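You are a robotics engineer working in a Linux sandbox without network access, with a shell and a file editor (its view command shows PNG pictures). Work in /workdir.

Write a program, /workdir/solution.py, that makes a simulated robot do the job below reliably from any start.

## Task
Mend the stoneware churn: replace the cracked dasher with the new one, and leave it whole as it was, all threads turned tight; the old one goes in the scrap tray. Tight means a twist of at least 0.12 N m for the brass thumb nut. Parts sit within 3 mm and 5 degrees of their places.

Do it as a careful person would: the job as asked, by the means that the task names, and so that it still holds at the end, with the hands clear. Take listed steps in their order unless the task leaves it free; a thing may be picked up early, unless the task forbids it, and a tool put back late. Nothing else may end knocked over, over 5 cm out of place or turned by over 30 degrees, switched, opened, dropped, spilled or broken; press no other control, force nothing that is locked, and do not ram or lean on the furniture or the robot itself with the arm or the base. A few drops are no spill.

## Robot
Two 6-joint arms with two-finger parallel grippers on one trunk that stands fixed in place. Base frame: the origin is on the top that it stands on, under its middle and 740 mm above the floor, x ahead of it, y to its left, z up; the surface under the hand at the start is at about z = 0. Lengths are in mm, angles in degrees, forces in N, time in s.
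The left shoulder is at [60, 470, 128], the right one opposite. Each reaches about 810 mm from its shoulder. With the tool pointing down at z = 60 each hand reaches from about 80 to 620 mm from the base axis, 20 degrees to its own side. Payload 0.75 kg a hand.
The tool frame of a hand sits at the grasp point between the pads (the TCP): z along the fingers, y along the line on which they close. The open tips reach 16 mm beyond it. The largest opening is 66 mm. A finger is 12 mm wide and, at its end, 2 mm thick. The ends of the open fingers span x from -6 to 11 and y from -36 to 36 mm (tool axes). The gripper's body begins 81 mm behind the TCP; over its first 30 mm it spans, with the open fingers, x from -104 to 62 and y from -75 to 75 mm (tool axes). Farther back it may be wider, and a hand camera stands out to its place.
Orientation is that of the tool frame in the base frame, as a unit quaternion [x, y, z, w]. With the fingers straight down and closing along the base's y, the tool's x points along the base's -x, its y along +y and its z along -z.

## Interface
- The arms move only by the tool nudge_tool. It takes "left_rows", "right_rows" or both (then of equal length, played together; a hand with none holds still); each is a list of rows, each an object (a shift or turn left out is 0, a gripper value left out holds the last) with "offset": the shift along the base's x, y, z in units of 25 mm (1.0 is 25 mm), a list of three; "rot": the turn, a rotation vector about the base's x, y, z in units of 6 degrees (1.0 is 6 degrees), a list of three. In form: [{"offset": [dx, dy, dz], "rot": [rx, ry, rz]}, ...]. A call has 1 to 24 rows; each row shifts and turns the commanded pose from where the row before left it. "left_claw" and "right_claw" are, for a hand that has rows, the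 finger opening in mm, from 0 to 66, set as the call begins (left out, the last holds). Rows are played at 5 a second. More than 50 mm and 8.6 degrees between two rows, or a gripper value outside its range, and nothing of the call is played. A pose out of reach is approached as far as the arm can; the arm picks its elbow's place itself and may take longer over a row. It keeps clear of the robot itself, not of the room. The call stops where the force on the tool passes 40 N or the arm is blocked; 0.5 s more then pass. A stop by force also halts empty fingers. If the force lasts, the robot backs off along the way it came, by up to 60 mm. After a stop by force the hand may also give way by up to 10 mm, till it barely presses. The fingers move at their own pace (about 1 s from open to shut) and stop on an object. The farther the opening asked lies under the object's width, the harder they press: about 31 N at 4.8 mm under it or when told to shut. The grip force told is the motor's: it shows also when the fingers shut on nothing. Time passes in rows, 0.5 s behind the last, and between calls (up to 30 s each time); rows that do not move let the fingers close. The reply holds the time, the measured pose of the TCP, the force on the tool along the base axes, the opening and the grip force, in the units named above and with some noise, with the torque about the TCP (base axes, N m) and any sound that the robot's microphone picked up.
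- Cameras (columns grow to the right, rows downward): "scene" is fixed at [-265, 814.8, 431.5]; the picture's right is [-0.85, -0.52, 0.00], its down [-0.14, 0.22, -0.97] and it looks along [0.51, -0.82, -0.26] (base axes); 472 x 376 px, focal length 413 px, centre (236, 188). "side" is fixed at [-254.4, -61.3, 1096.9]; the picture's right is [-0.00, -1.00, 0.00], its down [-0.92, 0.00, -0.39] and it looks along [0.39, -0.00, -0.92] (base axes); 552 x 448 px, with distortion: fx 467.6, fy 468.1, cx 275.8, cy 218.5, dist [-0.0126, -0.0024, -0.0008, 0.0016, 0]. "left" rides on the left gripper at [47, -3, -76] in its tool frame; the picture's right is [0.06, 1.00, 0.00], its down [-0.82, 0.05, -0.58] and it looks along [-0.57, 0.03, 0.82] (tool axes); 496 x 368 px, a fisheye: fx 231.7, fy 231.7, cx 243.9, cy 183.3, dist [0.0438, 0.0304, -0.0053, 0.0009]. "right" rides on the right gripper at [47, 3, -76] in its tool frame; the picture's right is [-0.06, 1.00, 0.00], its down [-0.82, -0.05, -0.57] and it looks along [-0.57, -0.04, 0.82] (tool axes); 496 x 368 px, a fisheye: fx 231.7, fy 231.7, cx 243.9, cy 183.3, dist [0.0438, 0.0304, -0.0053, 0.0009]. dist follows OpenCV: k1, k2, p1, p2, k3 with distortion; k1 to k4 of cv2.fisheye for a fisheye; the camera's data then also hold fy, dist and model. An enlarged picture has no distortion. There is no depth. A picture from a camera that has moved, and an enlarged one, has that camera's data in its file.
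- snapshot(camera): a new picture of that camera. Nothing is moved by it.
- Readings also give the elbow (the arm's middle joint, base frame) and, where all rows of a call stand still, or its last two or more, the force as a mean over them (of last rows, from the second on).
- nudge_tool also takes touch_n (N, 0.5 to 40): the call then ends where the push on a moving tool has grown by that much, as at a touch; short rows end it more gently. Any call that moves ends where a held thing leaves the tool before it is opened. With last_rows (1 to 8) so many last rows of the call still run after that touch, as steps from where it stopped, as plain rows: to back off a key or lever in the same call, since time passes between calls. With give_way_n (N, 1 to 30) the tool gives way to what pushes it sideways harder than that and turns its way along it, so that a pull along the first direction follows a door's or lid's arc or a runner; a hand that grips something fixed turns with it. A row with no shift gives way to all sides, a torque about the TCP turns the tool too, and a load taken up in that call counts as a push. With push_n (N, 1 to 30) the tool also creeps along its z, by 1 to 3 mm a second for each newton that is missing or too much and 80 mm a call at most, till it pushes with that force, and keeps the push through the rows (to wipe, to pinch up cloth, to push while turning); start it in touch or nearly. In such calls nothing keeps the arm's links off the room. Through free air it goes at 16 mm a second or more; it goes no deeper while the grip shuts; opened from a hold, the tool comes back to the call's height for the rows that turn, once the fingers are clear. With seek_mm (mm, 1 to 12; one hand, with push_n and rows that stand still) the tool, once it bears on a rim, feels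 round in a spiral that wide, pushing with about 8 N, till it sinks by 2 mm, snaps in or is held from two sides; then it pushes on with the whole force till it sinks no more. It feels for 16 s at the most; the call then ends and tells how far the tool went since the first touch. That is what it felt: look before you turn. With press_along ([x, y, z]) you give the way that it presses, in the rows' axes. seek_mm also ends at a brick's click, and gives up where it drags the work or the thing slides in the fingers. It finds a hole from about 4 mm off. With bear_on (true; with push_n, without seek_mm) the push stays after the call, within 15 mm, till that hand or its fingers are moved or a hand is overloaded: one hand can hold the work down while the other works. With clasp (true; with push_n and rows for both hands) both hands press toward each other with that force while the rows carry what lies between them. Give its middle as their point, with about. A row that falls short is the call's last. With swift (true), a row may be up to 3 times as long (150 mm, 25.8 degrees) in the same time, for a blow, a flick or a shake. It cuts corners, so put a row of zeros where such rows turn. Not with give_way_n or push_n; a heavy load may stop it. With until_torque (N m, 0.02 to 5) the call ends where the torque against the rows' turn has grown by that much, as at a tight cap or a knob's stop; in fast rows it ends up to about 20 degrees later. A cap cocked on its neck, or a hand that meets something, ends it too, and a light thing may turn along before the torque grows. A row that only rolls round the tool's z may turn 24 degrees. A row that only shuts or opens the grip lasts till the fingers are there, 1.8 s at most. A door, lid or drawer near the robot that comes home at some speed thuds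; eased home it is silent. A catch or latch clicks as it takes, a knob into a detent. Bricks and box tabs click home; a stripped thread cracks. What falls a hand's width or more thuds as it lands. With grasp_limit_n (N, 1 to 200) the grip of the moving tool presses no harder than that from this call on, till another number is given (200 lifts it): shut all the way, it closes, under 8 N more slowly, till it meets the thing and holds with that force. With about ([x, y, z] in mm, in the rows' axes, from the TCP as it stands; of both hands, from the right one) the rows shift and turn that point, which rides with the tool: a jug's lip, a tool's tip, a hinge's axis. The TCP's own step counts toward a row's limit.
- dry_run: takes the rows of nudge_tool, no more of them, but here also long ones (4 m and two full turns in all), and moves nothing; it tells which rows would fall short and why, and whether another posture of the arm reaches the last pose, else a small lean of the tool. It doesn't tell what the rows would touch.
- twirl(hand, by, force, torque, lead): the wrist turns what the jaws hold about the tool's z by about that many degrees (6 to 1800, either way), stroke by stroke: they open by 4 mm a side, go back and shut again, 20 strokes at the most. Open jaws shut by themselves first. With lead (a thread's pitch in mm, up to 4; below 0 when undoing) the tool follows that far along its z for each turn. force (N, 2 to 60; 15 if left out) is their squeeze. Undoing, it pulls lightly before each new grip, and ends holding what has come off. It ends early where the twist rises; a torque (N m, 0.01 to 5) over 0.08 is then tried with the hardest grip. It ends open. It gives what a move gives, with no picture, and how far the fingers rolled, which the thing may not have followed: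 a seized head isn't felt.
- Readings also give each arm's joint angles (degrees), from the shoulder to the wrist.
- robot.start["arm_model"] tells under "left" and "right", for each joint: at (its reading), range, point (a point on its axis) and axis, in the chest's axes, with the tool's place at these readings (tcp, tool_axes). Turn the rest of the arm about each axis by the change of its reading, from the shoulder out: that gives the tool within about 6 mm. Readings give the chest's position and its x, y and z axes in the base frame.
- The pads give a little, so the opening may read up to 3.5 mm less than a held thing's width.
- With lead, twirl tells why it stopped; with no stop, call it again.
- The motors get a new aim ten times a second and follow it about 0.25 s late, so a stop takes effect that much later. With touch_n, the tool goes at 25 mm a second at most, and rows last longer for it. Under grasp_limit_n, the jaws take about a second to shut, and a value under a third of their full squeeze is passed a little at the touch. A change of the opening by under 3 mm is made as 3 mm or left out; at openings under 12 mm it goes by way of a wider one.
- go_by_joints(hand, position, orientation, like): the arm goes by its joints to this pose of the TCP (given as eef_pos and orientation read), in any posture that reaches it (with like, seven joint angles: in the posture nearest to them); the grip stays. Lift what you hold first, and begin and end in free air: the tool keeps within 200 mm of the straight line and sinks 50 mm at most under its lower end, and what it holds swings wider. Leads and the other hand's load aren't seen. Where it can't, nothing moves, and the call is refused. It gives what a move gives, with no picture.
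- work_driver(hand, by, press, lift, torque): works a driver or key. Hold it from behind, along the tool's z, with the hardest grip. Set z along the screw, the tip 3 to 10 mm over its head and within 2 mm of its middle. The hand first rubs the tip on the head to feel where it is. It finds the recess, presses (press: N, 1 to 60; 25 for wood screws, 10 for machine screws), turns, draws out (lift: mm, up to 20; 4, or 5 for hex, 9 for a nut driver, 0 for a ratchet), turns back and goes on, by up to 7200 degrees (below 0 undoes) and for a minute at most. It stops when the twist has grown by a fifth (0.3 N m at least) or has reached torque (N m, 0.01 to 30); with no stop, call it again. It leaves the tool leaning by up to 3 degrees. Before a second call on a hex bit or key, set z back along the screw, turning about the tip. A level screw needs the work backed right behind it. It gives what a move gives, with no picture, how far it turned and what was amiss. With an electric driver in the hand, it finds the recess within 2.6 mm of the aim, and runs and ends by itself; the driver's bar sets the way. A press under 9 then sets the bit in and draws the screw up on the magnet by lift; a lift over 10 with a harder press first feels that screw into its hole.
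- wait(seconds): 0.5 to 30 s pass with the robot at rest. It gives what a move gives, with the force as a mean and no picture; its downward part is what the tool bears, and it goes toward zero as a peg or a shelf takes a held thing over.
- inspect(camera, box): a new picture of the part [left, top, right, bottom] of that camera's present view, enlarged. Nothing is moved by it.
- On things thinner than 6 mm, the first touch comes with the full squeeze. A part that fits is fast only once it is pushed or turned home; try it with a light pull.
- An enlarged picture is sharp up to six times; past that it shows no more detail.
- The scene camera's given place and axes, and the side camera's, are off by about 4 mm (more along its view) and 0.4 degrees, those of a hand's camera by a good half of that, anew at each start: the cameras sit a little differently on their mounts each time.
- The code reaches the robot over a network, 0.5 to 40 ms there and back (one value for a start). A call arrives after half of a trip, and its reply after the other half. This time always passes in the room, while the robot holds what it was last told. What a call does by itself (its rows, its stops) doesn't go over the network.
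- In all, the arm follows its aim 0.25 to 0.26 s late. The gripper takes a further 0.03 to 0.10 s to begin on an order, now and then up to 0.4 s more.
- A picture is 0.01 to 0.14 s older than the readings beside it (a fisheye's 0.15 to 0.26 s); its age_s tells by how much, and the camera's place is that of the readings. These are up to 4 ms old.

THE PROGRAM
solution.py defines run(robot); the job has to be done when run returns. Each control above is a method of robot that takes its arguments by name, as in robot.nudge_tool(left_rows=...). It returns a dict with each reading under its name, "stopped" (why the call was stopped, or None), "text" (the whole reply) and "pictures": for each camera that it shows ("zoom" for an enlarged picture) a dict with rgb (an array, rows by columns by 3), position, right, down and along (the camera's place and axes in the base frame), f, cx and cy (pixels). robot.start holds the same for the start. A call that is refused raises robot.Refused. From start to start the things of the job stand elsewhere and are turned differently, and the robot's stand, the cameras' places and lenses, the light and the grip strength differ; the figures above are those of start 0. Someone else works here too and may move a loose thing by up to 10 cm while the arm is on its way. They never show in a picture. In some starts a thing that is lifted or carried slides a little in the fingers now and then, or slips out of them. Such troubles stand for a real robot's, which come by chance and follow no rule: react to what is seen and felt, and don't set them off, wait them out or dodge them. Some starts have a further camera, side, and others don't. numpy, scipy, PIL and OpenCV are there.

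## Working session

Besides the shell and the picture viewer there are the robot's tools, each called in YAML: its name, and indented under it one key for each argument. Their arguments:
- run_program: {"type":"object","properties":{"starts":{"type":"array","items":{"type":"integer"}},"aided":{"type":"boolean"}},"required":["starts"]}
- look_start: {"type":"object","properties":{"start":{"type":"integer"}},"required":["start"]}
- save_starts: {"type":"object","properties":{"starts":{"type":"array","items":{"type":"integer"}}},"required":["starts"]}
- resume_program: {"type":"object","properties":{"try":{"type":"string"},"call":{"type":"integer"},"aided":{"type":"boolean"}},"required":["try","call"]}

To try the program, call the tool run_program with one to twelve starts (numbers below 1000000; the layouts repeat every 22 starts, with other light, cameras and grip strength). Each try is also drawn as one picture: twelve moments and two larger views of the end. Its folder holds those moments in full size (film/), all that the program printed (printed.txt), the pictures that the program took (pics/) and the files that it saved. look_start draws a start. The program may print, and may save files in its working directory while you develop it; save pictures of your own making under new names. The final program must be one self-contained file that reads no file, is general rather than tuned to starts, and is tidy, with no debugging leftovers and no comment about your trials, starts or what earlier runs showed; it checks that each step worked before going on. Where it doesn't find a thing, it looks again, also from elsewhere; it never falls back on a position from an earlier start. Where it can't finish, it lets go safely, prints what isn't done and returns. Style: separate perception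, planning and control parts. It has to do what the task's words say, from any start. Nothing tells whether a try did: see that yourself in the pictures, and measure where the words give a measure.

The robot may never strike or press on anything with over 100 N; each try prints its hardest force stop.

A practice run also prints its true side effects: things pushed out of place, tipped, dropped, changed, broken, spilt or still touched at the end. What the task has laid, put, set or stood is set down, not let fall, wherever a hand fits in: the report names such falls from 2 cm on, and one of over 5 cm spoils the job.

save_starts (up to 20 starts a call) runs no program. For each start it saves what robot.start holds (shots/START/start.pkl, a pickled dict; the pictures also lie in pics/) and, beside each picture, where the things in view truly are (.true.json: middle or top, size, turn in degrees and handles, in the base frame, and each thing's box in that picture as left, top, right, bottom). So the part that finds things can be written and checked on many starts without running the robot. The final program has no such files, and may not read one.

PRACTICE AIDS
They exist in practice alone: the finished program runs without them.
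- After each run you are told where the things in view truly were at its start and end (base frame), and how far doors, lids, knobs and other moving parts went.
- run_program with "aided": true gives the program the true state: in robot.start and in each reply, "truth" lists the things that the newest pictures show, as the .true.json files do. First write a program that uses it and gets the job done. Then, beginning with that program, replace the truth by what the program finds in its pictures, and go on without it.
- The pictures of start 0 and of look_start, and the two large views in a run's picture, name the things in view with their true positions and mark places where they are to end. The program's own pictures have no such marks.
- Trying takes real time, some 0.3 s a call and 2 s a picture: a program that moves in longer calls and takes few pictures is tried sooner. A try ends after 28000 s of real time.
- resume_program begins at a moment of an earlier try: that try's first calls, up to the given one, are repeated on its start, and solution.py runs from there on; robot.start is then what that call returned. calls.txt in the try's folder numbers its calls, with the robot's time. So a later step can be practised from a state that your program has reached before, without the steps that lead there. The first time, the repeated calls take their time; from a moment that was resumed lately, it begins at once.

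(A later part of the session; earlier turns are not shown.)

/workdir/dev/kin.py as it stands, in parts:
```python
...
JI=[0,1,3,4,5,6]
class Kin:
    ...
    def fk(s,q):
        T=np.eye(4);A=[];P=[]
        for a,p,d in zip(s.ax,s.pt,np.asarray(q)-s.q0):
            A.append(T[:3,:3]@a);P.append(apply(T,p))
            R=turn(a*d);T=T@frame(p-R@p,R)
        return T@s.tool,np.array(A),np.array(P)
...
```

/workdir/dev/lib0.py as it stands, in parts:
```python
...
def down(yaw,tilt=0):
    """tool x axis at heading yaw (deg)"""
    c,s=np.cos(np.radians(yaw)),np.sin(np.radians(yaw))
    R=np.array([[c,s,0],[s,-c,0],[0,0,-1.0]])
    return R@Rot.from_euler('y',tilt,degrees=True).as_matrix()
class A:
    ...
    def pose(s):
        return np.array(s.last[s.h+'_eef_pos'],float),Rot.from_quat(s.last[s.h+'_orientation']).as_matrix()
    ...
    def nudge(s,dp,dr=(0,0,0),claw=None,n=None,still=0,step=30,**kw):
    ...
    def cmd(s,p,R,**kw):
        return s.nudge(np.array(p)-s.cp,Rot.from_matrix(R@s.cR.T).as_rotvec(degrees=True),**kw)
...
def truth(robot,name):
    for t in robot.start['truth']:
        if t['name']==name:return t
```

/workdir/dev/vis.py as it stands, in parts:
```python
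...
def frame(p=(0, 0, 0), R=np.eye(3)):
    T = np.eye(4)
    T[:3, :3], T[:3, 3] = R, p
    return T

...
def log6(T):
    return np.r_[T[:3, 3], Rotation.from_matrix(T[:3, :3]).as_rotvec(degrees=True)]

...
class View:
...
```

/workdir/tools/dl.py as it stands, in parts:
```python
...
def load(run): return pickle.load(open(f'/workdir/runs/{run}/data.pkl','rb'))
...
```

```bash
cd /workdir/dev; cat > e2.py <<'E'
from kin import *
d=load('006_start15');h=d['hand'];K=Kin(d['start'],h)
for l in d['log'][:14]+d['log'][19:27:2]+d['log'][34:38]:
    rd=l['read'];v=View(l['pic'])
    Tt=frame(rd[h+'_eef_pos'],Rotation.from_quat(rd[h+'_orientation']).as_matrix());q=np.array(rd[h+'_joint angles'])[JI]
    print('%-10s'%l['tag'],log6(inv(Tt)@v.T),log6(inv(Tt)@K.fk(q)[0]),l['pic']['age_s'])
E
python3 e2.py
```

```text
yaw0       [ 45.99   2.95 -74.42 -26.99 -28.53  90.28] [-0.04 -0.31  0.2  -0.03  0.05  0.05] 0.225
yaw40      [ 46.17   2.28 -74.66 -26.91 -28.58  90.22] [ 0.25 -0.06  0.07 -0.07  0.05  0.04] 0.229
yaw80      [ 46.73   2.13 -74.64 -26.85 -28.73  90.21] [-0.12  0.41  0.15  0.02 -0.04  0.06] 0.233
yaw120     [ 47.3    1.98 -74.62 -26.8  -28.63  90.2 ] [0.48 0.22 0.08 0.   0.01 0.05] 0.214
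yaw160     [ 47.77   2.37 -74.61 -26.81 -28.6   90.24] [-0.22 -0.    0.05 -0.02 -0.04  0.02] 0.218
yaw120     [ 47.21   1.99 -74.83 -26.76 -28.62  90.1 ] [-0.19 -0.39  0.19  0.08 -0.01 -0.09] 0.222
yaw40      [ 46.32   2.33 -74.77 -26.87 -28.62  90.12] [ 0.2  -0.08  0.14 -0.01  0.05  0.01] 0.23
yaw0       [ 46.52   2.91 -74.59 -27.02 -28.62  90.15] [ 0.06 -0.1   0.13  0.01 -0.12  0.01] 0.234
yaw-40     [ 46.39   3.39 -74.86 -26.97 -28.39  90.18] [-0.29 -0.33  0.07  0.    0.05  0.02] 0.205
yaw-80     [ 46.87   3.68 -74.82 -26.88 -28.48  90.31] [ 0.07  0.12 -0.33 -0.04 -0.03  0.07] 0.209
yaw-120    [ 47.36   3.56 -74.77 -26.78 -28.48  90.24] [ 0.03 -0.14  0.08  0.1   0.04 -0.02] 0.213
yaw-160    [ 48.03   2.85 -74.66 -26.8  -28.4   90.27] [-0.08  0.09  0.19 -0.01  0.02  0.01] 0.227
yaw-80     [ 47.27   3.73 -74.59 -26.94 -28.38  90.24] [ 0.29 -0.01  0.71  0.07  0.02 -0.09] 0.235
yaw0       [ 46.21   3.01 -74.61 -26.97 -28.6   90.2 ] [-0.14 -0.05  0.3   0.04 -0.06 -0.04] 0.21
off[20, 0] [ 46.27   2.84 -74.75 -27.02 -28.53  90.22] [-0.01  0.1   0.05 -0.03 -0.07 -0.05] 0.212
off[-20, 0] [ 46.29   2.96 -74.82 -27.02 -28.62  90.16] [ 0.46  0.22 -0.21 -0.01 -0.06 -0.08] 0.224
off[0, 20] [ 46.23   2.88 -74.75 -26.96 -28.51  90.2 ] [ 0.21 -0.05  0.02 -0.04  0.08 -0.  ] 0.212
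off[0, -20] [ 46.15   3.05 -74.64 -27.   -28.49  90.2 ] [ 0.17  0.24  0.35 -0.07  0.05 -0.03] 0.234
fing66     [ 46.21   3.08 -74.83 -26.99 -28.59  90.14] [ 0.03  0.12  0.22 -0.   -0.04 -0.09] 0.206
fish66     [ 46.21   3.08 -74.83 -26.99 -28.59  90.14] [ 0.03  0.12  0.22 -0.   -0.04 -0.09] 0.226
fing50     [ 46.15   2.86 -74.61 -27.01 -28.48  90.17] [ 0.02  0.03  0.24 -0.07  0.05 -0.09] 0.229
fish50     [ 46.15   2.86 -74.61 -27.01 -28.48  90.17] [ 0.02  0.03  0.24 -0.07  0.05 -0.09] 0.216
```

```bash
cd /workdir; cat >> dev/lib0.py <<'E'

class J(A):
    def __init__(s,robot,h):
        super().__init__(robot,h)
        from kin import Kin,JI
        s.K=Kin(robot.start,h);s.JI=JI;s.out=open('log.txt','w');s.rec=[]
    def jac(s,q):
        T,Ax,P=s.K.fk(q)
        return T,np.vstack([np.cross(Ax,T[:3,3]-P).T*np.pi/180,Ax.T])
    def ik(s,p,R):
        q=np.array(s.last[s.h+'_joint angles'])[s.JI]
        for i in range(12):
            T,Jm=s.jac(q)
            q=q+np.linalg.solve(Jm,np.r_[p-T[:3,3],Rot.from_matrix(R@T[:3,:3].T).as_rotvec(degrees=True)])
        return q
    def js(s,tag):
        p,R=s.pose();q=s.ik(p,R);qc=s.ik(s.cp,s.cR);T,Jm=s.jac(q);L=s.last
        tau=Jm[:3].T@np.array(L[s.h+'_force'])*180/np.pi/1000+Jm[3:].T@np.array(L[s.h+'_wrist_torque'])
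        print('%-8s'%tag,'%5.1f'%L['t'],'p',p,'q',q,'c-q',qc-q,'tau',tau,L['stopped'] or '',file=s.out,flush=True)
        s.rec.append((tag,L['t'],p,q,qc,tau))
    def jrows(s,qs,**kw):
        rows=[]
        for q in qs:
            T=s.K.fk(q)[0];p,R=T[:3,3],T[:3,:3]
            rows.append({'offset':list((p-s.cp)/25),'rot':list(Rot.from_matrix(R@s.cR.T).as_rotvec(degrees=True)/6)})
            s.cp,s.cR=p,R
        s.last=s.r.nudge_tool(**{s.h+'_rows':rows},**kw)
E
cat > solution.py <<'E'
import sys; sys.path.insert(0,'/workdir/dev')
from lib0 import *
def run(robot):
    ch=truth(robot,'stoneware churn');c=np.array(ch['centre'][:2])
    h='left' if c[1]>0 else 'right'
    a=J(robot,h);sh=np.array([60,470 if h=='left' else -470])
    y0=np.degrees(np.arctan2(*(sh-c)[::-1]))
    a.js('start')
    a.cmd([*c,225],down(y0));a.js('go')
    for i in range(3):
        a.last=robot.wait(seconds=2);a.js('wait')
    for i in range(2):
        a.nudge([0,0,0],still=5);a.js('still')
    for op in(50,35,66):
        a.nudge([0,0,0],claw=op,still=5);a.js('claw')
    q0=a.ik(a.cp,a.cR)
    for rep in range(2):
      for sg in(1,-1):
        for k in range(2):
            d=sg*np.array([1,3,-3,2,2,2.])*(1,.8)[k]
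            a.jrows([q0-d/2,q0-d,q0-d,q0-d/2,q0]);a.js(f'app{sg}')
    for sg in(1,-1):
        for k in range(2):
            d=sg*np.array([1,3,-3,2,2,2.])
            a.jrows([q0-d/2,q0-d,q0-d]+[q0-d*f for f in np.linspace(.9,0,10)]);a.js(f'slow{sg}')
    for sg in(1,-1,1,-1):
        d=sg*np.array([.6,2.0,-1.4,1,1,1.])
        a.jrows([q0+d*f*(-1)**i for i,f in enumerate(np.linspace(1,0,12))]);a.js(f'dith{sg}')
    for sg in(1,-1,1,-1):
        d=sg*np.array([.6,2.0,-1.4,1,1,1.])
        a.jrows([q0+d*f*(-1)**(i//2) for i,f in enumerate(np.linspace(1,0,24))]);a.js(f'dith2{sg}')
    q=q0.copy()
    for sg in (1,-1):
        for i in range(14):
            q=q+sg*np.array([.05,.15,-.12,.08,.08,.1]);a.jrows([q]);a.js(f'step{sg}')
E
```

```text
(no output)
```

run_program:
  starts: [9]
  aided: true

```text
start 9: the program ran to its end; ended at 98 s after 57 calls; force stops 0; side effects: none; picture: runs/007_start9/film.png
truly, at the start (base frame, mm): stoneware churn middle [215.0, 8.0, 77.0], turned -101.0 degrees; new dasher middle [37.0, -141.0, 56.0], turned -98.0 degrees; wooden churn lid middle [215.0, 8.0, 114.0], turned -101.0 degrees; red churn crank middle [210.0, -18.0, 149.0], turned -101.0 degrees; brass thumb nut middle [215.0, 8.0, 148.0], turned -101.0 degrees; crock scrap top [236.0, -295.0, 4.0], turned -88.0 degrees; leaflet middle [508.0, -178.0, 133.0], turned -85.0 degrees; scrap tray middle [236.0, -295.0, 18.0], turned -88.0 degrees
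truly, at the end (base frame, mm): stoneware churn middle [215.0, 8.0, 77.0], turned -101.0 degrees; new dasher middle [37.0, -141.0, 56.0], turned -98.0 degrees; wooden churn lid middle [215.0, 8.0, 114.0], turned -101.0 degrees; red churn crank middle [210.0, -18.0, 149.0], turned -101.0 degrees; brass thumb nut middle [215.0, 8.0, 148.0], turned -101.0 degrees; crock scrap top [236.0, -295.0, 4.0], turned -88.0 degrees; leaflet middle [508.0, -178.0, 133.0], turned -85.0 degrees; scrap tray middle [236.0, -295.0, 18.0], turned -88.0 degrees
```

```bash
cd /workdir; cat runs/007_start9/log.txt | sed 's/  */ /g'
```

```text
start 0.0 p [287. 45.5 282.5] q [ 61.84 34.47 27.62 0.02 118.71 61.69] c-q [0. 0. 0. 0. 0. 0.] tau [ 0.18 0.02 -0.07 0.06 -0.09 0. ] 
go 2.9 p [217.5 7.7 214.7] q [ 70.73 29.62 49.86 1.1 102.48 0.03] c-q [ 0.7 -1.66 0.74 -1.1 -0.98 -0.09] tau [-0. -1.34 -4.64 -0.04 -3.77 0.05] 
wait 5.4 p [217. 7.9 214.9] q [ 70.8 29.43 50.13 1.03 102.3 0.02] c-q [ 0.63 -1.48 0.47 -1.03 -0.81 -0.08] tau [ 0.17 -0.79 -3.7 0.08 -3.14 0.05] 
wait 7.9 p [216.5 8. 214.9] q [ 70.85 29.36 50.26 1.03 102.25 0.07] c-q [ 0.58 -1.4 0.34 -1.03 -0.76 -0.13] tau [-0.6 -0.76 -3.24 -0.25 -2.7 0.07] 
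wait 10.4 p [216.3 8.1 215.3] q [ 70.83 29.26 50.34 1.13 102.2 0.07] c-q [ 0.6 -1.31 0.27 -1.13 -0.71 -0.13] tau [-0.39 -0.13 -2.66 -0.15 -2.51 0.04] 
still 12.1 p [216.2 8.1 215.6] q [ 70.84 29.27 50.27 1.13 102.26 0.08] c-q [ 0.59 -1.32 0.34 -1.13 -0.77 -0.14] tau [-0.38 -0.35 -2.5 -0.12 -2.21 0.04] 
still 13.8 p [216. 8.2 215.9] q [ 70.86 29.24 50.26 1.13 102.3 0.01] c-q [ 0.57 -1.29 0.34 -1.13 -0.8 -0.07] tau [-0.13 -0.31 -2.31 -0.05 -2.08 -0.02] 
claw 16.1 p [215.1 8.7 217.2] q [ 70.88 29.12 50.22 1.29 102.5 -0.26] c-q [ 0.55 -1.16 0.39 -1.29 -1. 0.2 ] tau [0.29 2.3 1.89 0.15 0.37 0.02] 
claw 18.1 p [215.1 8.6 218.7] q [ 70.84 29.16 49.85 1.38 102.75 -0.27] c-q [ 0.59 -1.21 0.75 -1.38 -1.26 0.2 ] tau [-0.26 1.75 1.92 -0.08 0.75 0.01] 
claw 20.2 p [215.1 8.6 219.1] q [ 70.87 29.09 49.89 1.31 102.69 -0.35] c-q [ 0.56 -1.14 0.71 -1.31 -1.2 0.28] tau [-0.04 0.64 -0.47 0.05 -0.8 -0.03] 
app1 21.7 p [216.5 12.4 229.9] q [ 70.63 27.37 50.61 1.14 102.26 -0.52] c-q [ 0.8 0.58 -0.01 -1.14 -0.77 0.46] tau [-0.01 1.66 3.91 -0.1 2.81 -0. ] 
app1 23.2 p [215.6 11.9 230.1] q [ 70.85 27.32 50.67 0.91 102.14 -0.36] c-q [ 0.58 0.64 -0.06 -0.91 -0.64 0.29] tau [-0.16 1.5 3.97 -0.19 2.93 -0.04] 
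app-1 24.8 p [213. 6.3 214.2] q [ 71.25 29.65 49.91 1.17 102.49 -0.01] c-q [ 0.18 -1.7 0.69 -1.17 -0.99 -0.06] tau [ 0.22 -1.26 -4.48 0.2 -3.62 0. ] 
app-1 26.3 p [213.2 6. 214.1] q [ 71.17 29.77 49.72 1.34 102.58 0.04] c-q [ 0.26 -1.82 0.88 -1.34 -1.08 -0.11] tau [ 0.14 -1.45 -4.36 0.15 -3.39 0.01] 
app1 27.8 p [215.7 12.2 229.1] q [ 70.73 27.31 50.88 1.14 102.06 -0.52] c-q [ 0.7 0.65 -0.28 -1.14 -0.56 0.46] tau [-0.21 1.38 3.96 -0.24 2.98 0.01] 
app1 29.3 p [215.6 11.9 230.1] q [ 70.9 27.55 50.29 0.79 102.52 -0.49] c-q [ 0.53 0.41 0.31 -0.79 -1.02 0.43] tau [-0.15 1.63 4.13 -0.12 3.05 0.03] 
app-1 30.8 p [213.1 6.6 213.8] q [ 71.2 29.65 49.99 1.24 102.51 -0.2 ] c-q [ 0.23 -1.7 0.62 -1.24 -1.01 0.14] tau [ 0.12 -0.64 -4.13 0.15 -3.67 0.04] 
app-1 32.4 p [213.5 6.3 216.3] q [ 71.08 29.61 49.57 1.46 102.67 0.14] c-q [ 0.35 -1.65 1.03 -1.46 -1.17 -0.2 ] tau [-0.34 -0.14 -2.27 -0.06 -2.2 0.01] 
slow1 35.5 p [215.6 11.4 230.2] q [ 70.81 27.65 50.1 1.05 102.56 -0.45] c-q [ 0.62 0.3 0.5 -1.05 -1.07 0.39] tau [-0.51 1.32 3.86 -0.27 2.97 -0.01] 
slow1 38.7 p [215.2 12. 229.1] q [ 70.85 27.13 51.18 1.01 101.75 -0.44] c-q [ 0.58 0.83 -0.57 -1.01 -0.26 0.37] tau [ 0.04 1.97 4.33 -0.1 3. -0. ] 
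slow-1 41.8 p [213.2 6. 213. ] q [ 71.12 29.9 49.73 1.47 102.63 0.17] c-q [ 0.31 -1.95 0.88 -1.47 -1.14 -0.24] tau [ 0.06 0.45 -1.59 0.09 -1.99 0.01] 
slow-1 45.0 p [213.4 6.2 214. ] q [ 71.18 29.8 49.7 1.24 102.65 -0.22] c-q [ 0.25 -1.85 0.91 -1.24 -1.15 0.16] tau [ 0.2 -1.51 -4.53 0.16 -3.57 0. ] 
dith1 47.9 p [214.7 8.3 215.8] q [ 70.98 29.18 50.38 1.19 102.34 -0.44] c-q [ 0.45 -1.23 0.23 -1.19 -0.84 0.37] tau [ 0.07 0.05 -1.87 0.08 -1.89 -0.03] 
dith-1 50.8 p [214.3 8.9 219. ] q [ 71. 28.74 50.49 1.18 102.25 -0.32] c-q [ 0.43 -0.78 0.11 -1.18 -0.76 0.26] tau [ 0.62 -0.06 -0.77 0.29 -0.72 -0. ] 
dith1 53.8 p [214.1 9.2 218.9] q [ 70.99 28.72 50.53 1.24 102.32 -0.41] c-q [ 0.44 -0.77 0.07 -1.24 -0.82 0.35] tau [-0.22 0.91 0.88 -0.02 0.33 -0.01] 
dith-1 56.7 p [213.5 9.2 222.2] q [ 71.07 28.6 50.1 1.21 102.63 -0.33] c-q [ 0.36 -0.64 0.51 -1.21 -1.13 0.27] tau [-0.06 1.56 2.67 -0.11 1.63 -0. ] 
dith21 62.0 p [214.1 8.5 221.2] q [ 70.99 28.72 50.09 1.31 102.45 -0.14] c-q [ 0.44 -0.77 0.52 -1.3 -0.95 0.08] tau [ 0.22 -0.56 -1.08 0.03 -0.69 -0.03] 
dith2-1 67.3 p [214.5 8. 222.9] q [ 71.07 28.62 49.92 1.03 102.34 -0.04] c-q [ 0.36 -0.66 0.68 -1.03 -0.84 -0.02] tau [-0.4 -0.32 -0.29 -0.11 -0.08 -0.03] 
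dith21 72.7 p [214.3 7.3 221.7] q [ 71.03 28.84 49.78 1.27 102.38 -0.11] c-q [ 0.4 -0.89 0.82 -1.27 -0.88 0.04] tau [ 0.11 0.14 -0.06 -0. -0.21 0.08] 
dith2-1 78.0 p [213.8 7. 221.4] q [ 71.07 28.96 49.65 1.33 102.49 -0.31] c-q [ 0.36 -1.01 0.96 -1.33 -0.99 0.24] tau [ 0.16 -0.78 -2.33 0.11 -1.77 0.01] 
step1 78.7 p [213.8 7.1 221.3] q [ 71.07 28.93 49.72 1.33 102.45 -0.31] c-q [ 0.42 -0.82 0.76 -1.25 -0.87 0.35] tau [ 0.12 -1.05 -2.35 0.08 -1.61 0.01] 
step1 79.4 p [213.9 6.8 221.3] q [ 71.07 29.02 49.57 1.33 102.51 -0.31] c-q [ 0.46 -0.77 0.8 -1.17 -0.85 0.44] tau [ 0.12 -0.76 -1.86 0.09 -1.31 0.03] 
step1 80.1 p [212.9 7.5 222.3] q [ 71.16 28.95 49.49 1.31 102.81 -0.21] c-q [ 0.42 -0.55 0.76 -1.07 -1.08 0.45] tau [-0.35 1.72 3.17 -0.12 2.03 -0.02] 
step1 80.8 p [211.9 7.1 222.8] q [ 71.29 29. 49.31 1.31 102.94 -0.08] c-q [ 0.34 -0.45 0.81 -0.99 -1.12 0.42] tau [-0.01 0.6 2.23 -0.03 1.87 -0.05] 
step1 81.6 p [211.2 6.6 222.7] q [ 71.28 29.02 49.3 1.57 102.88 0.38] c-q [ 0.4 -0.32 0.7 -1.17 -0.99 0.06] tau [-0.57 0.88 1.89 -0.33 1.41 -0.03] 
step1 82.3 p [211. 6.2 224.4] q [ 71.3 29.05 48.91 1.6 103.08 0.32] c-q [ 0.43 -0.2 0.98 -1.12 -1.11 0.21] tau [-0.19 1.63 3.95 -0.09 2.92 -0.08] 
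step1 83.0 p [210.6 6. 224.6] q [ 71.36 29.09 48.82 1.6 103.14 0.38] c-q [ 0.42 -0.08 0.95 -1.04 -1.08 0.26] tau [ 0.36 0.86 2.69 0.15 2.25 -0.03] 
step1 83.7 p [210.2 5.8 223.1] q [ 71.38 29.11 49.08 1.67 102.95 0.34] c-q [ 0.45 0.05 0.57 -1.03 -0.82 0.39] tau [ 0.27 1.47 3.85 -0.02 2.91 0.01] 
step1 84.5 p [210. 5.6 223.1] q [ 71.41 29.14 49.02 1.67 102.97 0.53] c-q [ 0.47 0.16 0.51 -0.95 -0.76 0.3 ] tau [-0.28 0.05 1.09 -0.21 1.07 -0.02] 
step1 85.2 p [209. 5.3 223.4] q [ 71.53 29.15 48.94 1.68 103.03 0.66] c-q [ 0.4 0.3 0.46 -0.88 -0.74 0.28] tau [-0.44 -0.71 0.28 -0.2 0.86 -0. ] 
step1 85.9 p [208.5 4.2 222. ] q [ 71.61 29.59 48.48 1.72 103.31 0.75] c-q [ 0.37 0.01 0.8 -0.84 -0.93 0.29] tau [ 0.27 1.93 4.4 -0.04 3.21 0.01] 
step1 86.6 p [208.2 3.9 220.9] q [ 71.63 29.68 48.56 1.79 103.24 0.78] c-q [ 0.4 0.08 0.61 -0.83 -0.78 0.36] tau [ 0.09 1.74 4.08 -0.07 3.04 -0.03] 
step1 87.3 p [208.1 3.4 220.7] q [ 71.68 29.7 48.56 1.73 103.12 0.98] c-q [ 0.4 0.2 0.49 -0.68 -0.58 0.26] tau [ 0.07 -0.09 0.87 -0.04 0.96 0.01] 
step1 88.1 p [207.6 3. 220.5] q [ 71.75 29.75 48.5 1.73 103.12 1.05] c-q [ 0.38 0.3 0.42 -0.61 -0.5 0.29] tau [ 0.14 0.75 2.48 -0.03 2.03 -0.01] 
step-1 88.8 p [207.4 3. 220.5] q [ 71.72 29.93 48.21 1.87 103.41 1.05] c-q [ 0.36 -0.03 0.83 -0.83 -0.88 0.19] tau [-0.55 1.03 2.68 -0.35 2. -0.01] 
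step-1 89.5 p [207.2 3.4 220.5] q [ 71.73 29.79 48.44 1.87 103.32 1.06] c-q [ 0.3 -0.04 0.72 -0.91 -0.87 0.08] tau [-0.31 0.99 2.72 -0.24 2.04 0. ] 
step-1 90.2 p [207.2 3.5 220.6] q [ 71.73 29.94 48.18 1.84 103.6 1.06] c-q [ 0.25 -0.34 1.11 -0.96 -1.22 -0.03] tau [ 0.16 0.73 2.26 -0.06 1.78 0.01] 
step-1 90.9 p [206.8 4. 220.6] q [ 71.76 29.76 48.48 1.84 103.47 1.08] c-q [ 0.17 -0.3 0.92 -1.04 -1.18 -0.15] tau [ 0.15 0.6 1.78 -0.02 1.35 0.08] 
step-1 91.7 p [206.9 4. 221.4] q [ 71.72 29.92 48.07 1.91 103.83 1.07] c-q [ 0.16 -0.61 1.46 -1.19 -1.61 -0.24] tau [0.24 1.64 3.46 0.08 2.47 0.01] 
step-1 92.4 p [208.1 3.3 219.1] q [ 71.73 29.87 48.59 1.61 103.15 1. ] c-q [ 0.1 -0.71 1.06 -0.97 -1.01 -0.26] tau [ 0.51 -1.78 -2.78 0.33 -1.64 0.03] 
step-1 93.1 p [208.2 3.4 219.1] q [ 71.72 29.85 48.62 1.61 103.14 0.98] c-q [ 0.06 -0.85 1.15 -1.05 -1.08 -0.35] tau [0.18 1.25 1.52 0.09 0.65 0.03] 
step-1 93.8 p [209. 3.8 219.1] q [ 71.62 29.81 48.68 1.6 103.11 0.88] c-q [ 0.11 -0.96 1.2 -1.12 -1.14 -0.35] tau [ 0.18 -0.1 -0.5 0.14 -0.51 -0.01] 
step-1 94.5 p [209.6 4.5 219. ] q [ 71.53 29.83 48.68 1.58 103.26 0.89] c-q [ 0.15 -1.12 1.33 -1.18 -1.37 -0.45] tau [0.07 1.26 1.59 0.06 0.71 0.02] 
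step-1 95.3 p [210.5 3.8 214.9] q [ 71.46 29.88 49.39 1.56 102.51 0.29] c-q [ 0.17 -1.32 0.73 -1.24 -0.69 0.05] tau [-0.03 -1.42 -3.81 0.06 -2.91 -0.02] 
step-1 96.0 p [210.7 3.9 214.9] q [ 71.44 29.87 49.41 1.56 102.5 0.26] c-q [ 0.14 -1.46 0.84 -1.32 -0.77 -0.03] tau [ 0.55 0.52 -0.73 0.29 -1.18 0.01] 
step-1 96.7 p [211.8 4.5 214.8] q [ 71.3 29.8 49.54 1.55 102.44 -0.04] c-q [ 0.23 -1.55 0.83 -1.39 -0.79 0.18] tau [ 0.04 -0.31 -2.22 0.07 -2.14 -0.01] 
step-1 97.4 p [211.8 4.9 214.9] q [ 71.32 29.76 49.58 1.46 102.5 -0.04] c-q [ 0.16 -1.66 0.9 -1.38 -0.93 0.07] tau [-0. 0.69 -0.85 0.07 -1.42 0.02] 
step-1 98.2 p [213.1 5.3 213.6] q [ 71.23 29.67 49.98 1.29 102.17 -0.01] c-q [ 0.2 -1.72 0.62 -1.29 -0.67 -0.05] tau [ 0.3 -1.27 -4.22 0.23 -3.37 0. ] 
```

```bash
cd /workdir; cat > solution.py <<'E'
import sys; sys.path.insert(0,'/workdir/dev')
from lib0 import *
def run(robot):
    ch=truth(robot,'stoneware churn');c=np.array(ch['centre'][:2])
    h='left' if c[1]>0 else 'right'
    a=J(robot,h);sh=np.array([60,470 if h=='left' else -470])
    y0=np.degrees(np.arctan2(*(sh-c)[::-1]))
    u=np.r_[(c-sh)/np.linalg.norm(c-sh),0];B=np.array([u,np.cross([0,0,1],u),[0,0,1]])
    def js(tag):
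        p,R=a.pose();L=a.last
        print('%-6s'%tag,'c',B@(a.cp-[*c,0]),'p',B@(p-[*c,0]),np.array(L[h+'_joint angles'])[a.JI],'F',np.round(B@L[h+'_force']),file=a.out)
    a.cmd([*c,250],down(y0));js('go')
    q0=a.ik(a.cp,a.cR)
    d=np.array([.6,2.0,-1.4,1,1,1.])
    a.jrows([q0+d*f*(-1)**(i//2) for i,f in enumerate(np.linspace(1,0,24))]);js('dith')
    q=q0.copy()
    for j,st in((4,.1),(3,.1),(0,.05)):
        for sg in (1,-1):
            for i in range(9):
                q=q.copy();q[j]+=sg*st;a.jrows([q]);js(f'j{j} {sg}')
    for i in range(16):
        a.nudge([0,0,-2.5]);js('down')
    print(robot.dry_run(**{h+'_rows':[{'offset':[0,0,1]},{'offset':[0,0,2]},{'offset':[0,0,2]},{'offset':[0,0,2]}]}),file=a.out)
    a.out.close()
E
```

```text
(no output)
```

run_program:
  starts: [9]
  aided: true

```text
start 9: the program ran to its end; ended at 58 s after 73 calls; force stops 0; side effects: none; picture: runs/008_start9/film.png
truly, at the start (base frame, mm): stoneware churn middle [215.0, 8.0, 77.0], turned -101.0 degrees; new dasher middle [37.0, -141.0, 56.0], turned -98.0 degrees; wooden churn lid middle [215.0, 8.0, 114.0], turned -101.0 degrees; red churn crank middle [210.0, -18.0, 149.0], turned -101.0 degrees; brass thumb nut middle [215.0, 8.0, 148.0], turned -101.0 degrees; crock scrap top [236.0, -295.0, 4.0], turned -88.0 degrees; leaflet middle [508.0, -178.0, 133.0], turned -85.0 degrees; scrap tray middle [236.0, -295.0, 18.0], turned -88.0 degrees
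truly, at the end (base frame, mm): stoneware churn middle [215.0, 8.0, 77.0], turned -101.0 degrees; new dasher middle [37.0, -141.0, 56.0], turned -98.0 degrees; wooden churn lid middle [215.0, 8.0, 114.0], turned -101.0 degrees; red churn crank middle [210.0, -18.0, 149.0], turned -101.0 degrees; brass thumb nut middle [215.0, 8.0, 148.0], turned -101.0 degrees; crock scrap top [236.0, -295.0, 4.0], turned -88.0 degrees; leaflet middle [508.0, -178.0, 133.0], turned -85.0 degrees; scrap tray middle [236.0, -295.0, 18.0], turned -88.0 degrees
```

```bash
cd /workdir; cat runs/008_start9/log.txt | sed 's/  */ /g' | cut -c1-900
```

```text
go c [ 0. 0. 250.] p [ 1.52 2.34 241.3 ] [ 70.8 31.9 40.8 1.1 109.2 0.3] F [19. -0. 8.]
dith c [ 0. 0. 250.] p [ 0.57 -0.51 244.9 ] [ 71. 31. 41.5 1.3 108.6 -0.4] F [-6. -0. -4.]
j4 1 c [ -0.35 -0. 250. ] p [ 0.47 -0.48 245. ] [ 71. 31. 41.5 1.3 108.6 -0.4] F [3. 0. 1.]
j4 1 c [ -0.7 -0. 250. ] p [ 0.16 -0.16 244.2 ] [ 71. 31. 41.7 1.3 108.6 -0.4] F [15. -0. 7.]
j4 1 c [ -1.05 -0. 250. ] p [ -1.14 0.38 244.2 ] [ 71. 31. 41.7 1.2 109. -0.4] F [-7. 1. -6.]
j4 1 c [ -1.39 -0. 250.01] p [ -1.42 0.48 244.4 ] [ 71. 31. 41.7 1.1 109.1 -0.4] F [-8. 1. -6.]
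j4 1 c [ -1.74 -0. 250.01] p [ -1.83 0.19 243.6 ] [ 71. 31. 41.9 1.1 109. -0.4] F [15. 1. 7.]
j4 1 c [ -2.09 -0. 250.01] p [ -2.85 0.32 244. ] [ 71. 31. 41.8 1.2 109.3 -0.4] F [-8. 1. -7.]
j4 1 c [ -2.44 -0. 250.02] p [ -2.88 0.23 244.2 ] [ 71. 30.9 41.8 1.2 109.4 -0.4] F [-8. 0. -7.]
j4 1 c [ -2.79 -0. 250.02] p [ -2.78 0.2 244.4 ] [ 71. 30.9 41.7 1.2 109.4 -0.4] F [-5. -0. -6.]
j4 1 c [ -3.14 -0. 250.03] p [ -2.47 0.19 244.6 ] [ 71. 30.9 41.7 1.2 109.4 -0.4] F [8. 1. 4.]
j4 -1 c [ -2.79 -0. 250.02] p [ -2.47 0.19 244.6 ] [ 71. 30.9 41.7 1.2 109.4 -0.4] F [ 8. -0. 3.]
j4 -1 c [ -2.44 -0. 250.02] p [ -2.56 0.23 244.7 ] [ 71. 30.9 41.7 1.2 109.4 -0.4] F [7. 1. 4.]
j4 -1 c [ -2.09 -0. 250.01] p [ -2.56 0.23 244.8 ] [ 71. 30.9 41.7 1.2 109.4 -0.4] F [-9. -1. -7.]
j4 -1 c [ -1.74 -0. 250.01] p [ -2.44 -0.03 246.7 ] [ 71. 30.9 41.4 1.2 109.5 -0.4] F [-12. 0. -7.]
j4 -1 c [ -1.39 -0. 250.01] p [ -2.44 -0.03 246.9 ] [ 71. 30.9 41.3 1.2 109.5 -0.4] F [-10. -0. -8.]
j4 -1 c [ -1.05 -0. 250. ] p [ -2.21 0. 248.6 ] [ 71. 30.9 41. 1.2 109.6 -0.4] F [-11. -0. -8.]
j4 -1 c [ -0.7 -0. 250. ] p [ -2.02 -0.06 248.8 ] [ 71. 30.9 41. 1.3 109.6 -0.4] F [-11. -0. -6.]
j4 -1 c [ -0.35 -0. 250. ] p [ -2.02 -0.06 248.9 ] [ 71. 30.9 40.9 1.3 109.6 -0.4] F [-10. -1. -6.]
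j4 -1 c [ 0. 0. 250.] p [ 0.38 0.19 245.7 ] [ 71. 30.9 41.5 1.2 108.6 -0.1] F [14. 0. 6.]
j3 1 c [ 0. -0.33 250. ] p [ 0.32 -0. 245.6 ] [ 71. 30.9 41.6 1.3 108.5 -0.1] F [ 7. -1. 2.]
j3 1 c [ -0. -0.66 250. ] p [ 0.32 -0. 245.6 ] [ 71. 30.9 41.6 1.3 108.5 -0.1] F [6. 0. 2.]
j3 1 c [ -0. -1. 250.] p [ 0.32 -0. 245.7 ] [ 71. 30.9 41.6 1.3 108.5 -0.1] F [13. 0. 7.]
j3 1 c [ -0. -1.33 250. ] p [ 0.28 -0.1 245.6 ] [ 71. 30.9 41.6 1.3 108.5 -0.1] F [12. 1. 6.]
j3 1 c [ -0. -1.66 250.01] p [ 0.25 -0.19 245.6 ] [ 71. 30.9 41.6 1.3 108.5 -0.1] F [10. 0. 6.]
j3 1 c [ -0. -1.99 250.01] p [ -1.2 -1.39 246.5 ] [ 71. 30.9 41.4 1.6 109. -0.1] F [-6. 1. -4.]
j3 1 c [ -0. -2.32 250.01] p [ -1.11 -1.42 246.5 ] [ 71. 30.9 41.4 1.6 109. -0.1] F [0. 1. 0.]
j3 1 c [ -0. -2.66 250.02] p [ -0.35 -2.62 246.9 ] [ 71. 30.8 41.4 2. 108.8 -0.1] F [-0. 0. 0.]
j3 1 c [ -0.01 -2.99 250.02] p [ -0.35 -2.62 246.9 ] [ 71. 30.9 41.4 2. 108.8 -0.1] F [12. 0. 5.]
j3 -1 c [ -0. -2.66 250.02] p [ -0.35 -2.62 246.8 ] [ 71. 30.8 41.4 2. 108.8 -0.1] F [12. -0. 6.]
j3 -1 c [ -0. -2.32 250.01] p [ -0.35 -2.62 246.8 ] [ 71. 30.8 41.5 2. 108.8 -0.1] F [-5. 0. -3.]
j3 -1 c [ -0. -1.99 250.01] p [ -0.35 -2.62 246.9 ] [ 71. 30.8 41.5 2. 108.8 -0.1] F [-4. -0. -3.]
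j3 -1 c [ -0. -1.66 250.01] p [ -0.45 -1.96 247.1 ] [ 71. 30.8 41.4 1.8 108.8 -0.1] F [-8. 0. -5.]
j3 -1 c [ -0. -1.33 250. ] p [ -0.45 -1.96 247.3 ] [ 71. 30.8 41.4 1.8 108.9 -0.1] F [-7. -0. -5.]
j3 -1 c [ -0. -1. 250.] p [ -0.45 -1.96 247.4 ] [ 71. 30.8 41.4 1.8 108.9 -0.1] F [-6. -1. -5.]
j3 -1 c [ -0. -0.66 250. ] p [ -0.67 -1.04 248.1 ] [ 71. 30.8 41.2 1.6 109.1 -0.1] F [-5. -0. -3.]
j3 -1 c [ 0. -0.33 250. ] p [ -0.86 -1.29 249.6 ] [ 71. 30.8 40.9 1.5 109.2 -0.1] F [-13. 0. -8.]
j3 -1 c [ 0. 0. 250.] p [ 0.03 -0.54 249.4 ] [ 71. 30.8 40.9 1.3 109. -0.1] F [10. -0. 6.]
j0 1 c [ -0. -0.43 250. ] p [ 0.03 -0.54 248.9 ] [ 71. 30.8 41. 1.3 108.9 -0.1] F [9. 0. 6.]
j0 1 c [ -0. -0.85 250. ] p [ -0.16 -0.47 248.8 ] [ 71. 30.8 41.1 1.3 108.9 -0.1] F [9. 0. 6.]
j0 1 c [ -0. -1.28 250. ] p [ -0.19 -0.57 248.7 ] [ 71. 30.8 41.1 1.3 108.9 -0.1] F [8. 0. 5.]
j0 1 c [ -0. -1.7 250. ] p [ -0.19 -0.57 248.7 ] [ 71. 30.8 41.1 1.3 108.9 -0.1] F [6. 1. 3.]
j0 1 c [ -0. -2.13 250. ] p [ -0.16 -1.11 246.2 ] [ 71.1 30.8 41.6 1.3 108.7 -0.1] F [12. 1. 7.]
j0 1 c [ -0.01 -2.55 250. ] p [ -0.19 -1.2 246.1 ] [ 71.1 30.8 41.6 1.3 108.6 -0.1] F [-8. 2. -5.]
j0 1 c [ -0.01 -2.98 250. ] p [ -0.19 -1.52 246.2 ] [ 71.1 30.8 41.6 1.3 108.7 -0.1] F [7. 0. 3.]
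j0 1 c [ -0.01 -3.4 250. ] p [ -0.26 -2.02 246.3 ] [ 71.2 30.8 41.6 1.3 108.7 -0.1] F [7. 0. 3.]
j0 1 c [ -0.01 -3.83 250. ] p [ -0.29 -2.43 246.3 ] [ 71.2 30.8 41.6 1.3 108.7 -0.1] F [ 7. -0. 2.]
j0 -1 c [ -0.01 -3.4 250. ] p [ -0.29 -2.43 246.4 ] [ 71.2 30.8 41.6 1.3 108.6 -0.1] F [-7. 1. -6.]
j0 -1 c [ -0.01 -2.98 250. ] p [ -0.32 -2.53 246.5 ] [ 71.2 30.8 41.6 1.3 108.7 -0.1] F [-6. -1. -5.]
j0 -1 c [ -0.01 -2.55 250. ] p [ -0.23 -2.56 246.7 ] [ 71.2 30.8 41.6 1.3 108.7 -0.1] F [ 4. -0. 1.]
j0 -1 c [ -0. -2.13 250. ] p [ -0.32 -2.53 246.6 ] [ 71.2 30.8 41.6 1.3 108.7 -0.1] F [10. 1. 6.]
j0 -1 c [ -0. -1.7 250. ] p [ -0.26 -2.66 246.6 ] [ 71.2 30.8 41.6 1.3 108.7 -0.1] F [9. 0. 6.]
j0 -1 c [ -0. -1.28 250. ] p [ -0.35 -2.62 246.6 ] [ 71.2 30.8 41.6 1.3 108.7 -0.1] F [-7. -0. -5.]
j0 -1 c [ -0. -0.85 250. ] p [ -0.32 -2.53 246.8 ] [ 71.2 30.8 41.6 1.3 108.7 -0.1] F [-8. -0. -6.]
j0 -1 c [ -0. -0.43 250. ] p [ -0.32 -2.53 246.9 ] [ 71.2 30.8 41.6 1.3 108.7 -0.1] F [-6. -0. -5.]
j0 -1 c [ 0. 0. 250.] p [ -0.35 -2.31 247. ] [ 71.2 30.8 41.6 1.3 108.7 -0.1] F [10. 0. 5.]
down c [ 0. 0. 247.5] p [ 0.31 -1.9 244.6 ] [ 71.2 30.7 42. 1.3 108.3 -0.1] F [12. -0. 7.]
down c [ 0. 0. 245.] p [ 0.72 -1.93 240.7 ] [ 71.2 30.7 42.8 1.3 107.7 -0.1] F [14. -0. 7.]
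down c [ 0. 0. 242.5] p [ 1.23 -1.68 236.2 ] [ 71.1 30.7 43.8 1.3 107. -0.2] F [16. -1. 8.]
down c [ 0. 0. 240.] p [ 1.61 -1.49 231. ] [ 71.1 30.7 44.8 1.3 106.3 -0.1] F [18. -1. 7.]
down c [ 0. 0. 237.5] p [ 1.93 -1.49 226.3 ] [ 71.1 30.7 45.7 1.3 105.6 -0.2] F [20. -0. 6.]
down c [ 0. 0. 235.] p [ 2.18 -1.36 223.5 ] [ 71.1 30.7 46.3 1.3 105. -0.2] F [20. -0. 7.]
down c [ 0. 0. 232.5] p [ 1.33 -1.39 220.7 ] [ 71.1 30.3 47.6 1.3 104.2 -0.2] F [17. -1. 6.]
down c [ 0. 0. 230.] p [ 1.74 -1.43 218.5 ] [ 71.1 30.2 48.2 1.3 103.7 -0.2] F [20. -0. 6.]
down c [ 0. 0. 227.5] p [ 1.64 -1.39 215.7 ] [ 71.1 30. 49.1 1.3 103. -0.2] F [19. 0. 7.]
down c [ 0. 0. 225.] p [ 1.52 -1.14 214. ] [ 71.1 29.8 49.7 1.3 102.6 -0.3] F [19. -0. 7.]
down c [ 0. 0. 222.5] p [ 0.79 -1.11 211.2 ] [ 71.1 29.6 50.6 1.3 101.9 -0.3] F [19. -0. 6.]
down c [ 0. 0. 220.] p [ 1.2 -1.14 208.7 ] [ 71.1 29.4 51.3 1.3 101.3 -0.3] F [18. 0. 5.]
down c [ 0. 0. 217.5] p [ 0.79 -1.11 205.6 ] [ 71.1 29.3 52.1 1.3 100.7 -0.3] F [19. 0. 6.]
down c [ 0. 0. 215.] p [ 0.47 -0.79 202.9 ] [ 71.1 29.1 52.9 1.3 100. -0.3] F [19. -0. 6.]
down c [ 0. 0. 212.5] p [ 0.44 -1.2 200.9 ] [71. 28.9 53.7 1.3 99.4 -0.3] F [19. 0. 6.]
down c [ 0. 0. 210.] p [ 0.73 -0.98 199. ] [71. 28.9 54. 1.3 99.1 -0.3] F [18. 1. 5.]
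{'stopped': None, 'text': 'left hand would fall short: row 3, 4 (row 3: joint 5 at its end (1 is at the shoulder); short by 49.0 mm and 0.0 degrees; no clear posture reaches the last pose from here)', 'left hand would fall short': 'row 3, 4 (row 3: joint 5 at its end (1 is at the shoulder); short by 49.0 mm and 0.0 degrees; no clear posture reaches the last pose from here)', 'truth': [{'name': 'stoneware churn', 'centre': [215.0, 8.0, 77.0], 'size': [180.0, 160.0, 153.0], 'yaw': -101.0, 'tilt': 0, 'foot_top_z': [0.0, 153.0]}, {'name': 'new dasher', 'centre': [37.0, -141.0, 56.0], 'size': [100.0, 100.0, 111.0], 'yaw': -98.0, 'tilt': 0, 'foot_top_z': [0.0, 111.0]}, {'name': 'wooden churn lid', 'centre': [215.0, 8.0, 114.0], 'size': [132.0, 132.0, 28.0], 'yaw': -101.0, 'tilt': 0, 'foot_top_z': [100.0, 128.0]}, {'name': 'red churn crank', 'centre': [210.0, -18.0, 149.0], 'size': [81.0, 35.0,
```

```bash
cd /workdir; for r in 006_start0 006_start9 006_start15 007_start9 008_start9; do echo $r; stat -c '%y %n' runs/$r/solution.py runs/$r/printed.txt runs/$r/film.png runs/$r/data.pkl runs/$r/log.txt 2>/dev/null | cut -c12-19,36-; done; df -h /workdir | tail -1; du -sh runs
python3 - <<'E'
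import json,glob,numpy as np
for i in range(22):
    th={}
    for j in (i,i+22):
        for f in glob.glob(f'shots/{j}/pics/*.true.json'):
            for t in json.load(open(f))['things']: th[t['name']]=t
    o=[]
    for n in('stoneware churn','new dasher','scrap tray'):
        if n in th:
            c=np.array(th[n]['centre'][:2]);o.append('%s (%4d,%4d) L%3d R%3d'%(n[-6:],*c,np.linalg.norm(c-[60,470]),np.linalg.norm(c-[60,-470])))
    print('%2d'%i,' | '.join(o),th.get('leaflet',{}).get('centre'))
E
```

```text
006_start0
08:58:19 runs/006_start0/solution.py
09:01:08 runs/006_start0/printed.txt
00:00:00 runs/006_start0/film.png
09:01:10 runs/006_start0/data.pkl
006_start9
08:58:20 runs/006_start9/solution.py
09:01:01 runs/006_start9/printed.txt
00:00:00 runs/006_start9/film.png
09:01:03 runs/006_start9/data.pkl
006_start15
08:58:21 runs/006_start15/solution.py
09:01:06 runs/006_start15/printed.txt
00:00:00 runs/006_start15/film.png
09:01:08 runs/006_start15/data.pkl
007_start9
09:09:03 runs/007_start9/solution.py
09:09:04 runs/007_start9/printed.txt
00:00:00 runs/007_start9/film.png
09:11:05 runs/007_start9/log.txt
008_start9
09:13:05 runs/008_start9/solution.py
09:13:05 runs/008_start9/printed.txt
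00:00:00 runs/008_start9/film.png
09:14:29 runs/008_start9/log.txt
/dev/vda        252G  1.7G   80G   3% /
188M	runs
 0  churn ( 148, 242) L244 R717 | dasher ( 197,  -1) L490 R488 | p tray ( 103,-232) L703 R241 [441.0, 28.0, 133.0]
 1  churn ( 214,  99) L401 R589 | dasher (  37,-135) L605 R335 | p tray ( 227,-172) L663 R341 [534.0, 63.0, 133.0]
 2  churn ( 184,  65) L423 R549 | dasher (  31,-269) L739 R203 | p tray ( 246,-313) L804 R243 [489.0, 125.0, 133.0]
 3  churn ( 216,  49) L448 R541 | dasher (  81,-260) L730 R211 | p tray ( 272,-216) L718 R330 [495.0, 211.0, 133.0]
 4  churn ( 189, -11) L497 R476 | dasher (  13,-255) L726 R220 | p tray ( 295,-293) L798 R294 None
 5  churn ( 258,   7) L503 R516 | dasher (  59,-173) L643 R297 | p tray ( 274,-250) L751 R306 [497.0, 127.0, 133.0]
 6  churn (  97, 177) L295 R648 | dasher (   0,-232) L704 R245 | p tray ( 200,-216) L700 R290 [391.0, 140.0, 133.0]
 7  churn ( 218, 118) L385 R608 | dasher (  -3,-199) L671 R278 | p tray ( 167,-213) L691 R278 [463.0, 119.0, 133.0]
 8  churn ( 208,  70) L426 R559 | dasher (  39,-247) L717 R223 | p tray ( 242,-155) L650 R363 [477.0, -33.0, 133.0]
 9  churn ( 215,   8) L487 R502 | dasher (  37,-141) L611 R329 | p tray ( 236,-295) L784 R248 [508.0, -178.0, 133.0]
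10  churn ( 212,  85) L413 R575 | dasher (   6,-188) L660 R287 | p tray ( 221,-164) L654 R345 [520.0, 45.0, 133.0]
11  churn ( 203, 184) L319 R669 | dasher (  39,-206) L676 R264 | p tray ( 262,-236) L734 R309 [448.0, 124.0, 133.0]
12  churn ( 179, -38) L521 R448 | dasher ( 295, 268) L309 R774 | p tray ( 133, 265) L217 R738 None
13  churn ( 226, 117) L390 R610 | dasher (  64,-241) L711 R229 | p tray ( 245,-234) L727 R299 [502.0, 22.0, 133.0]
14  churn ( 216, 124) L379 R614 | dasher (  38,-234) L704 R237 | p tray ( 236,-184) L677 R335 [506.0, 88.0, 133.0]
15  churn ( 197,-111) L596 R384 | dasher ( 114,  80) L393 R552 | p tray (  68, 248) L222 R718 None
16  churn (  74, 211) L259 R681 | dasher ( 149, -47) L524 R432 | p tray ( 225,-264) L752 R263 [402.0, 174.0, 133.0]
17  churn ( 106,-166) L637 R307 | dasher ( 135,  20) L456 R495 | p tray (  86, 235) L236 R705 None
18  churn ( 178, -57) L540 R429 | dasher ( 219, 287) L242 R773 | p tray (  45, 232) L238 R702 None
19  churn ( 193,-173) L656 R325 | dasher ( 300, 119) L425 R636 | p tray (  96, 246) L226 R716 None
20  churn ( 177,  88) L399 R570 | dasher ( 148, -96) L572 R384 | p tray ( 203,-277) L760 R240 [412.0, -11.0, 133.0]
21  churn ( 199,  78) L415 R565 | dasher (  86,-183) L653 R288 | p tray ( 283,-289) L791 R287 [453.0, 140.0, 133.0]
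```

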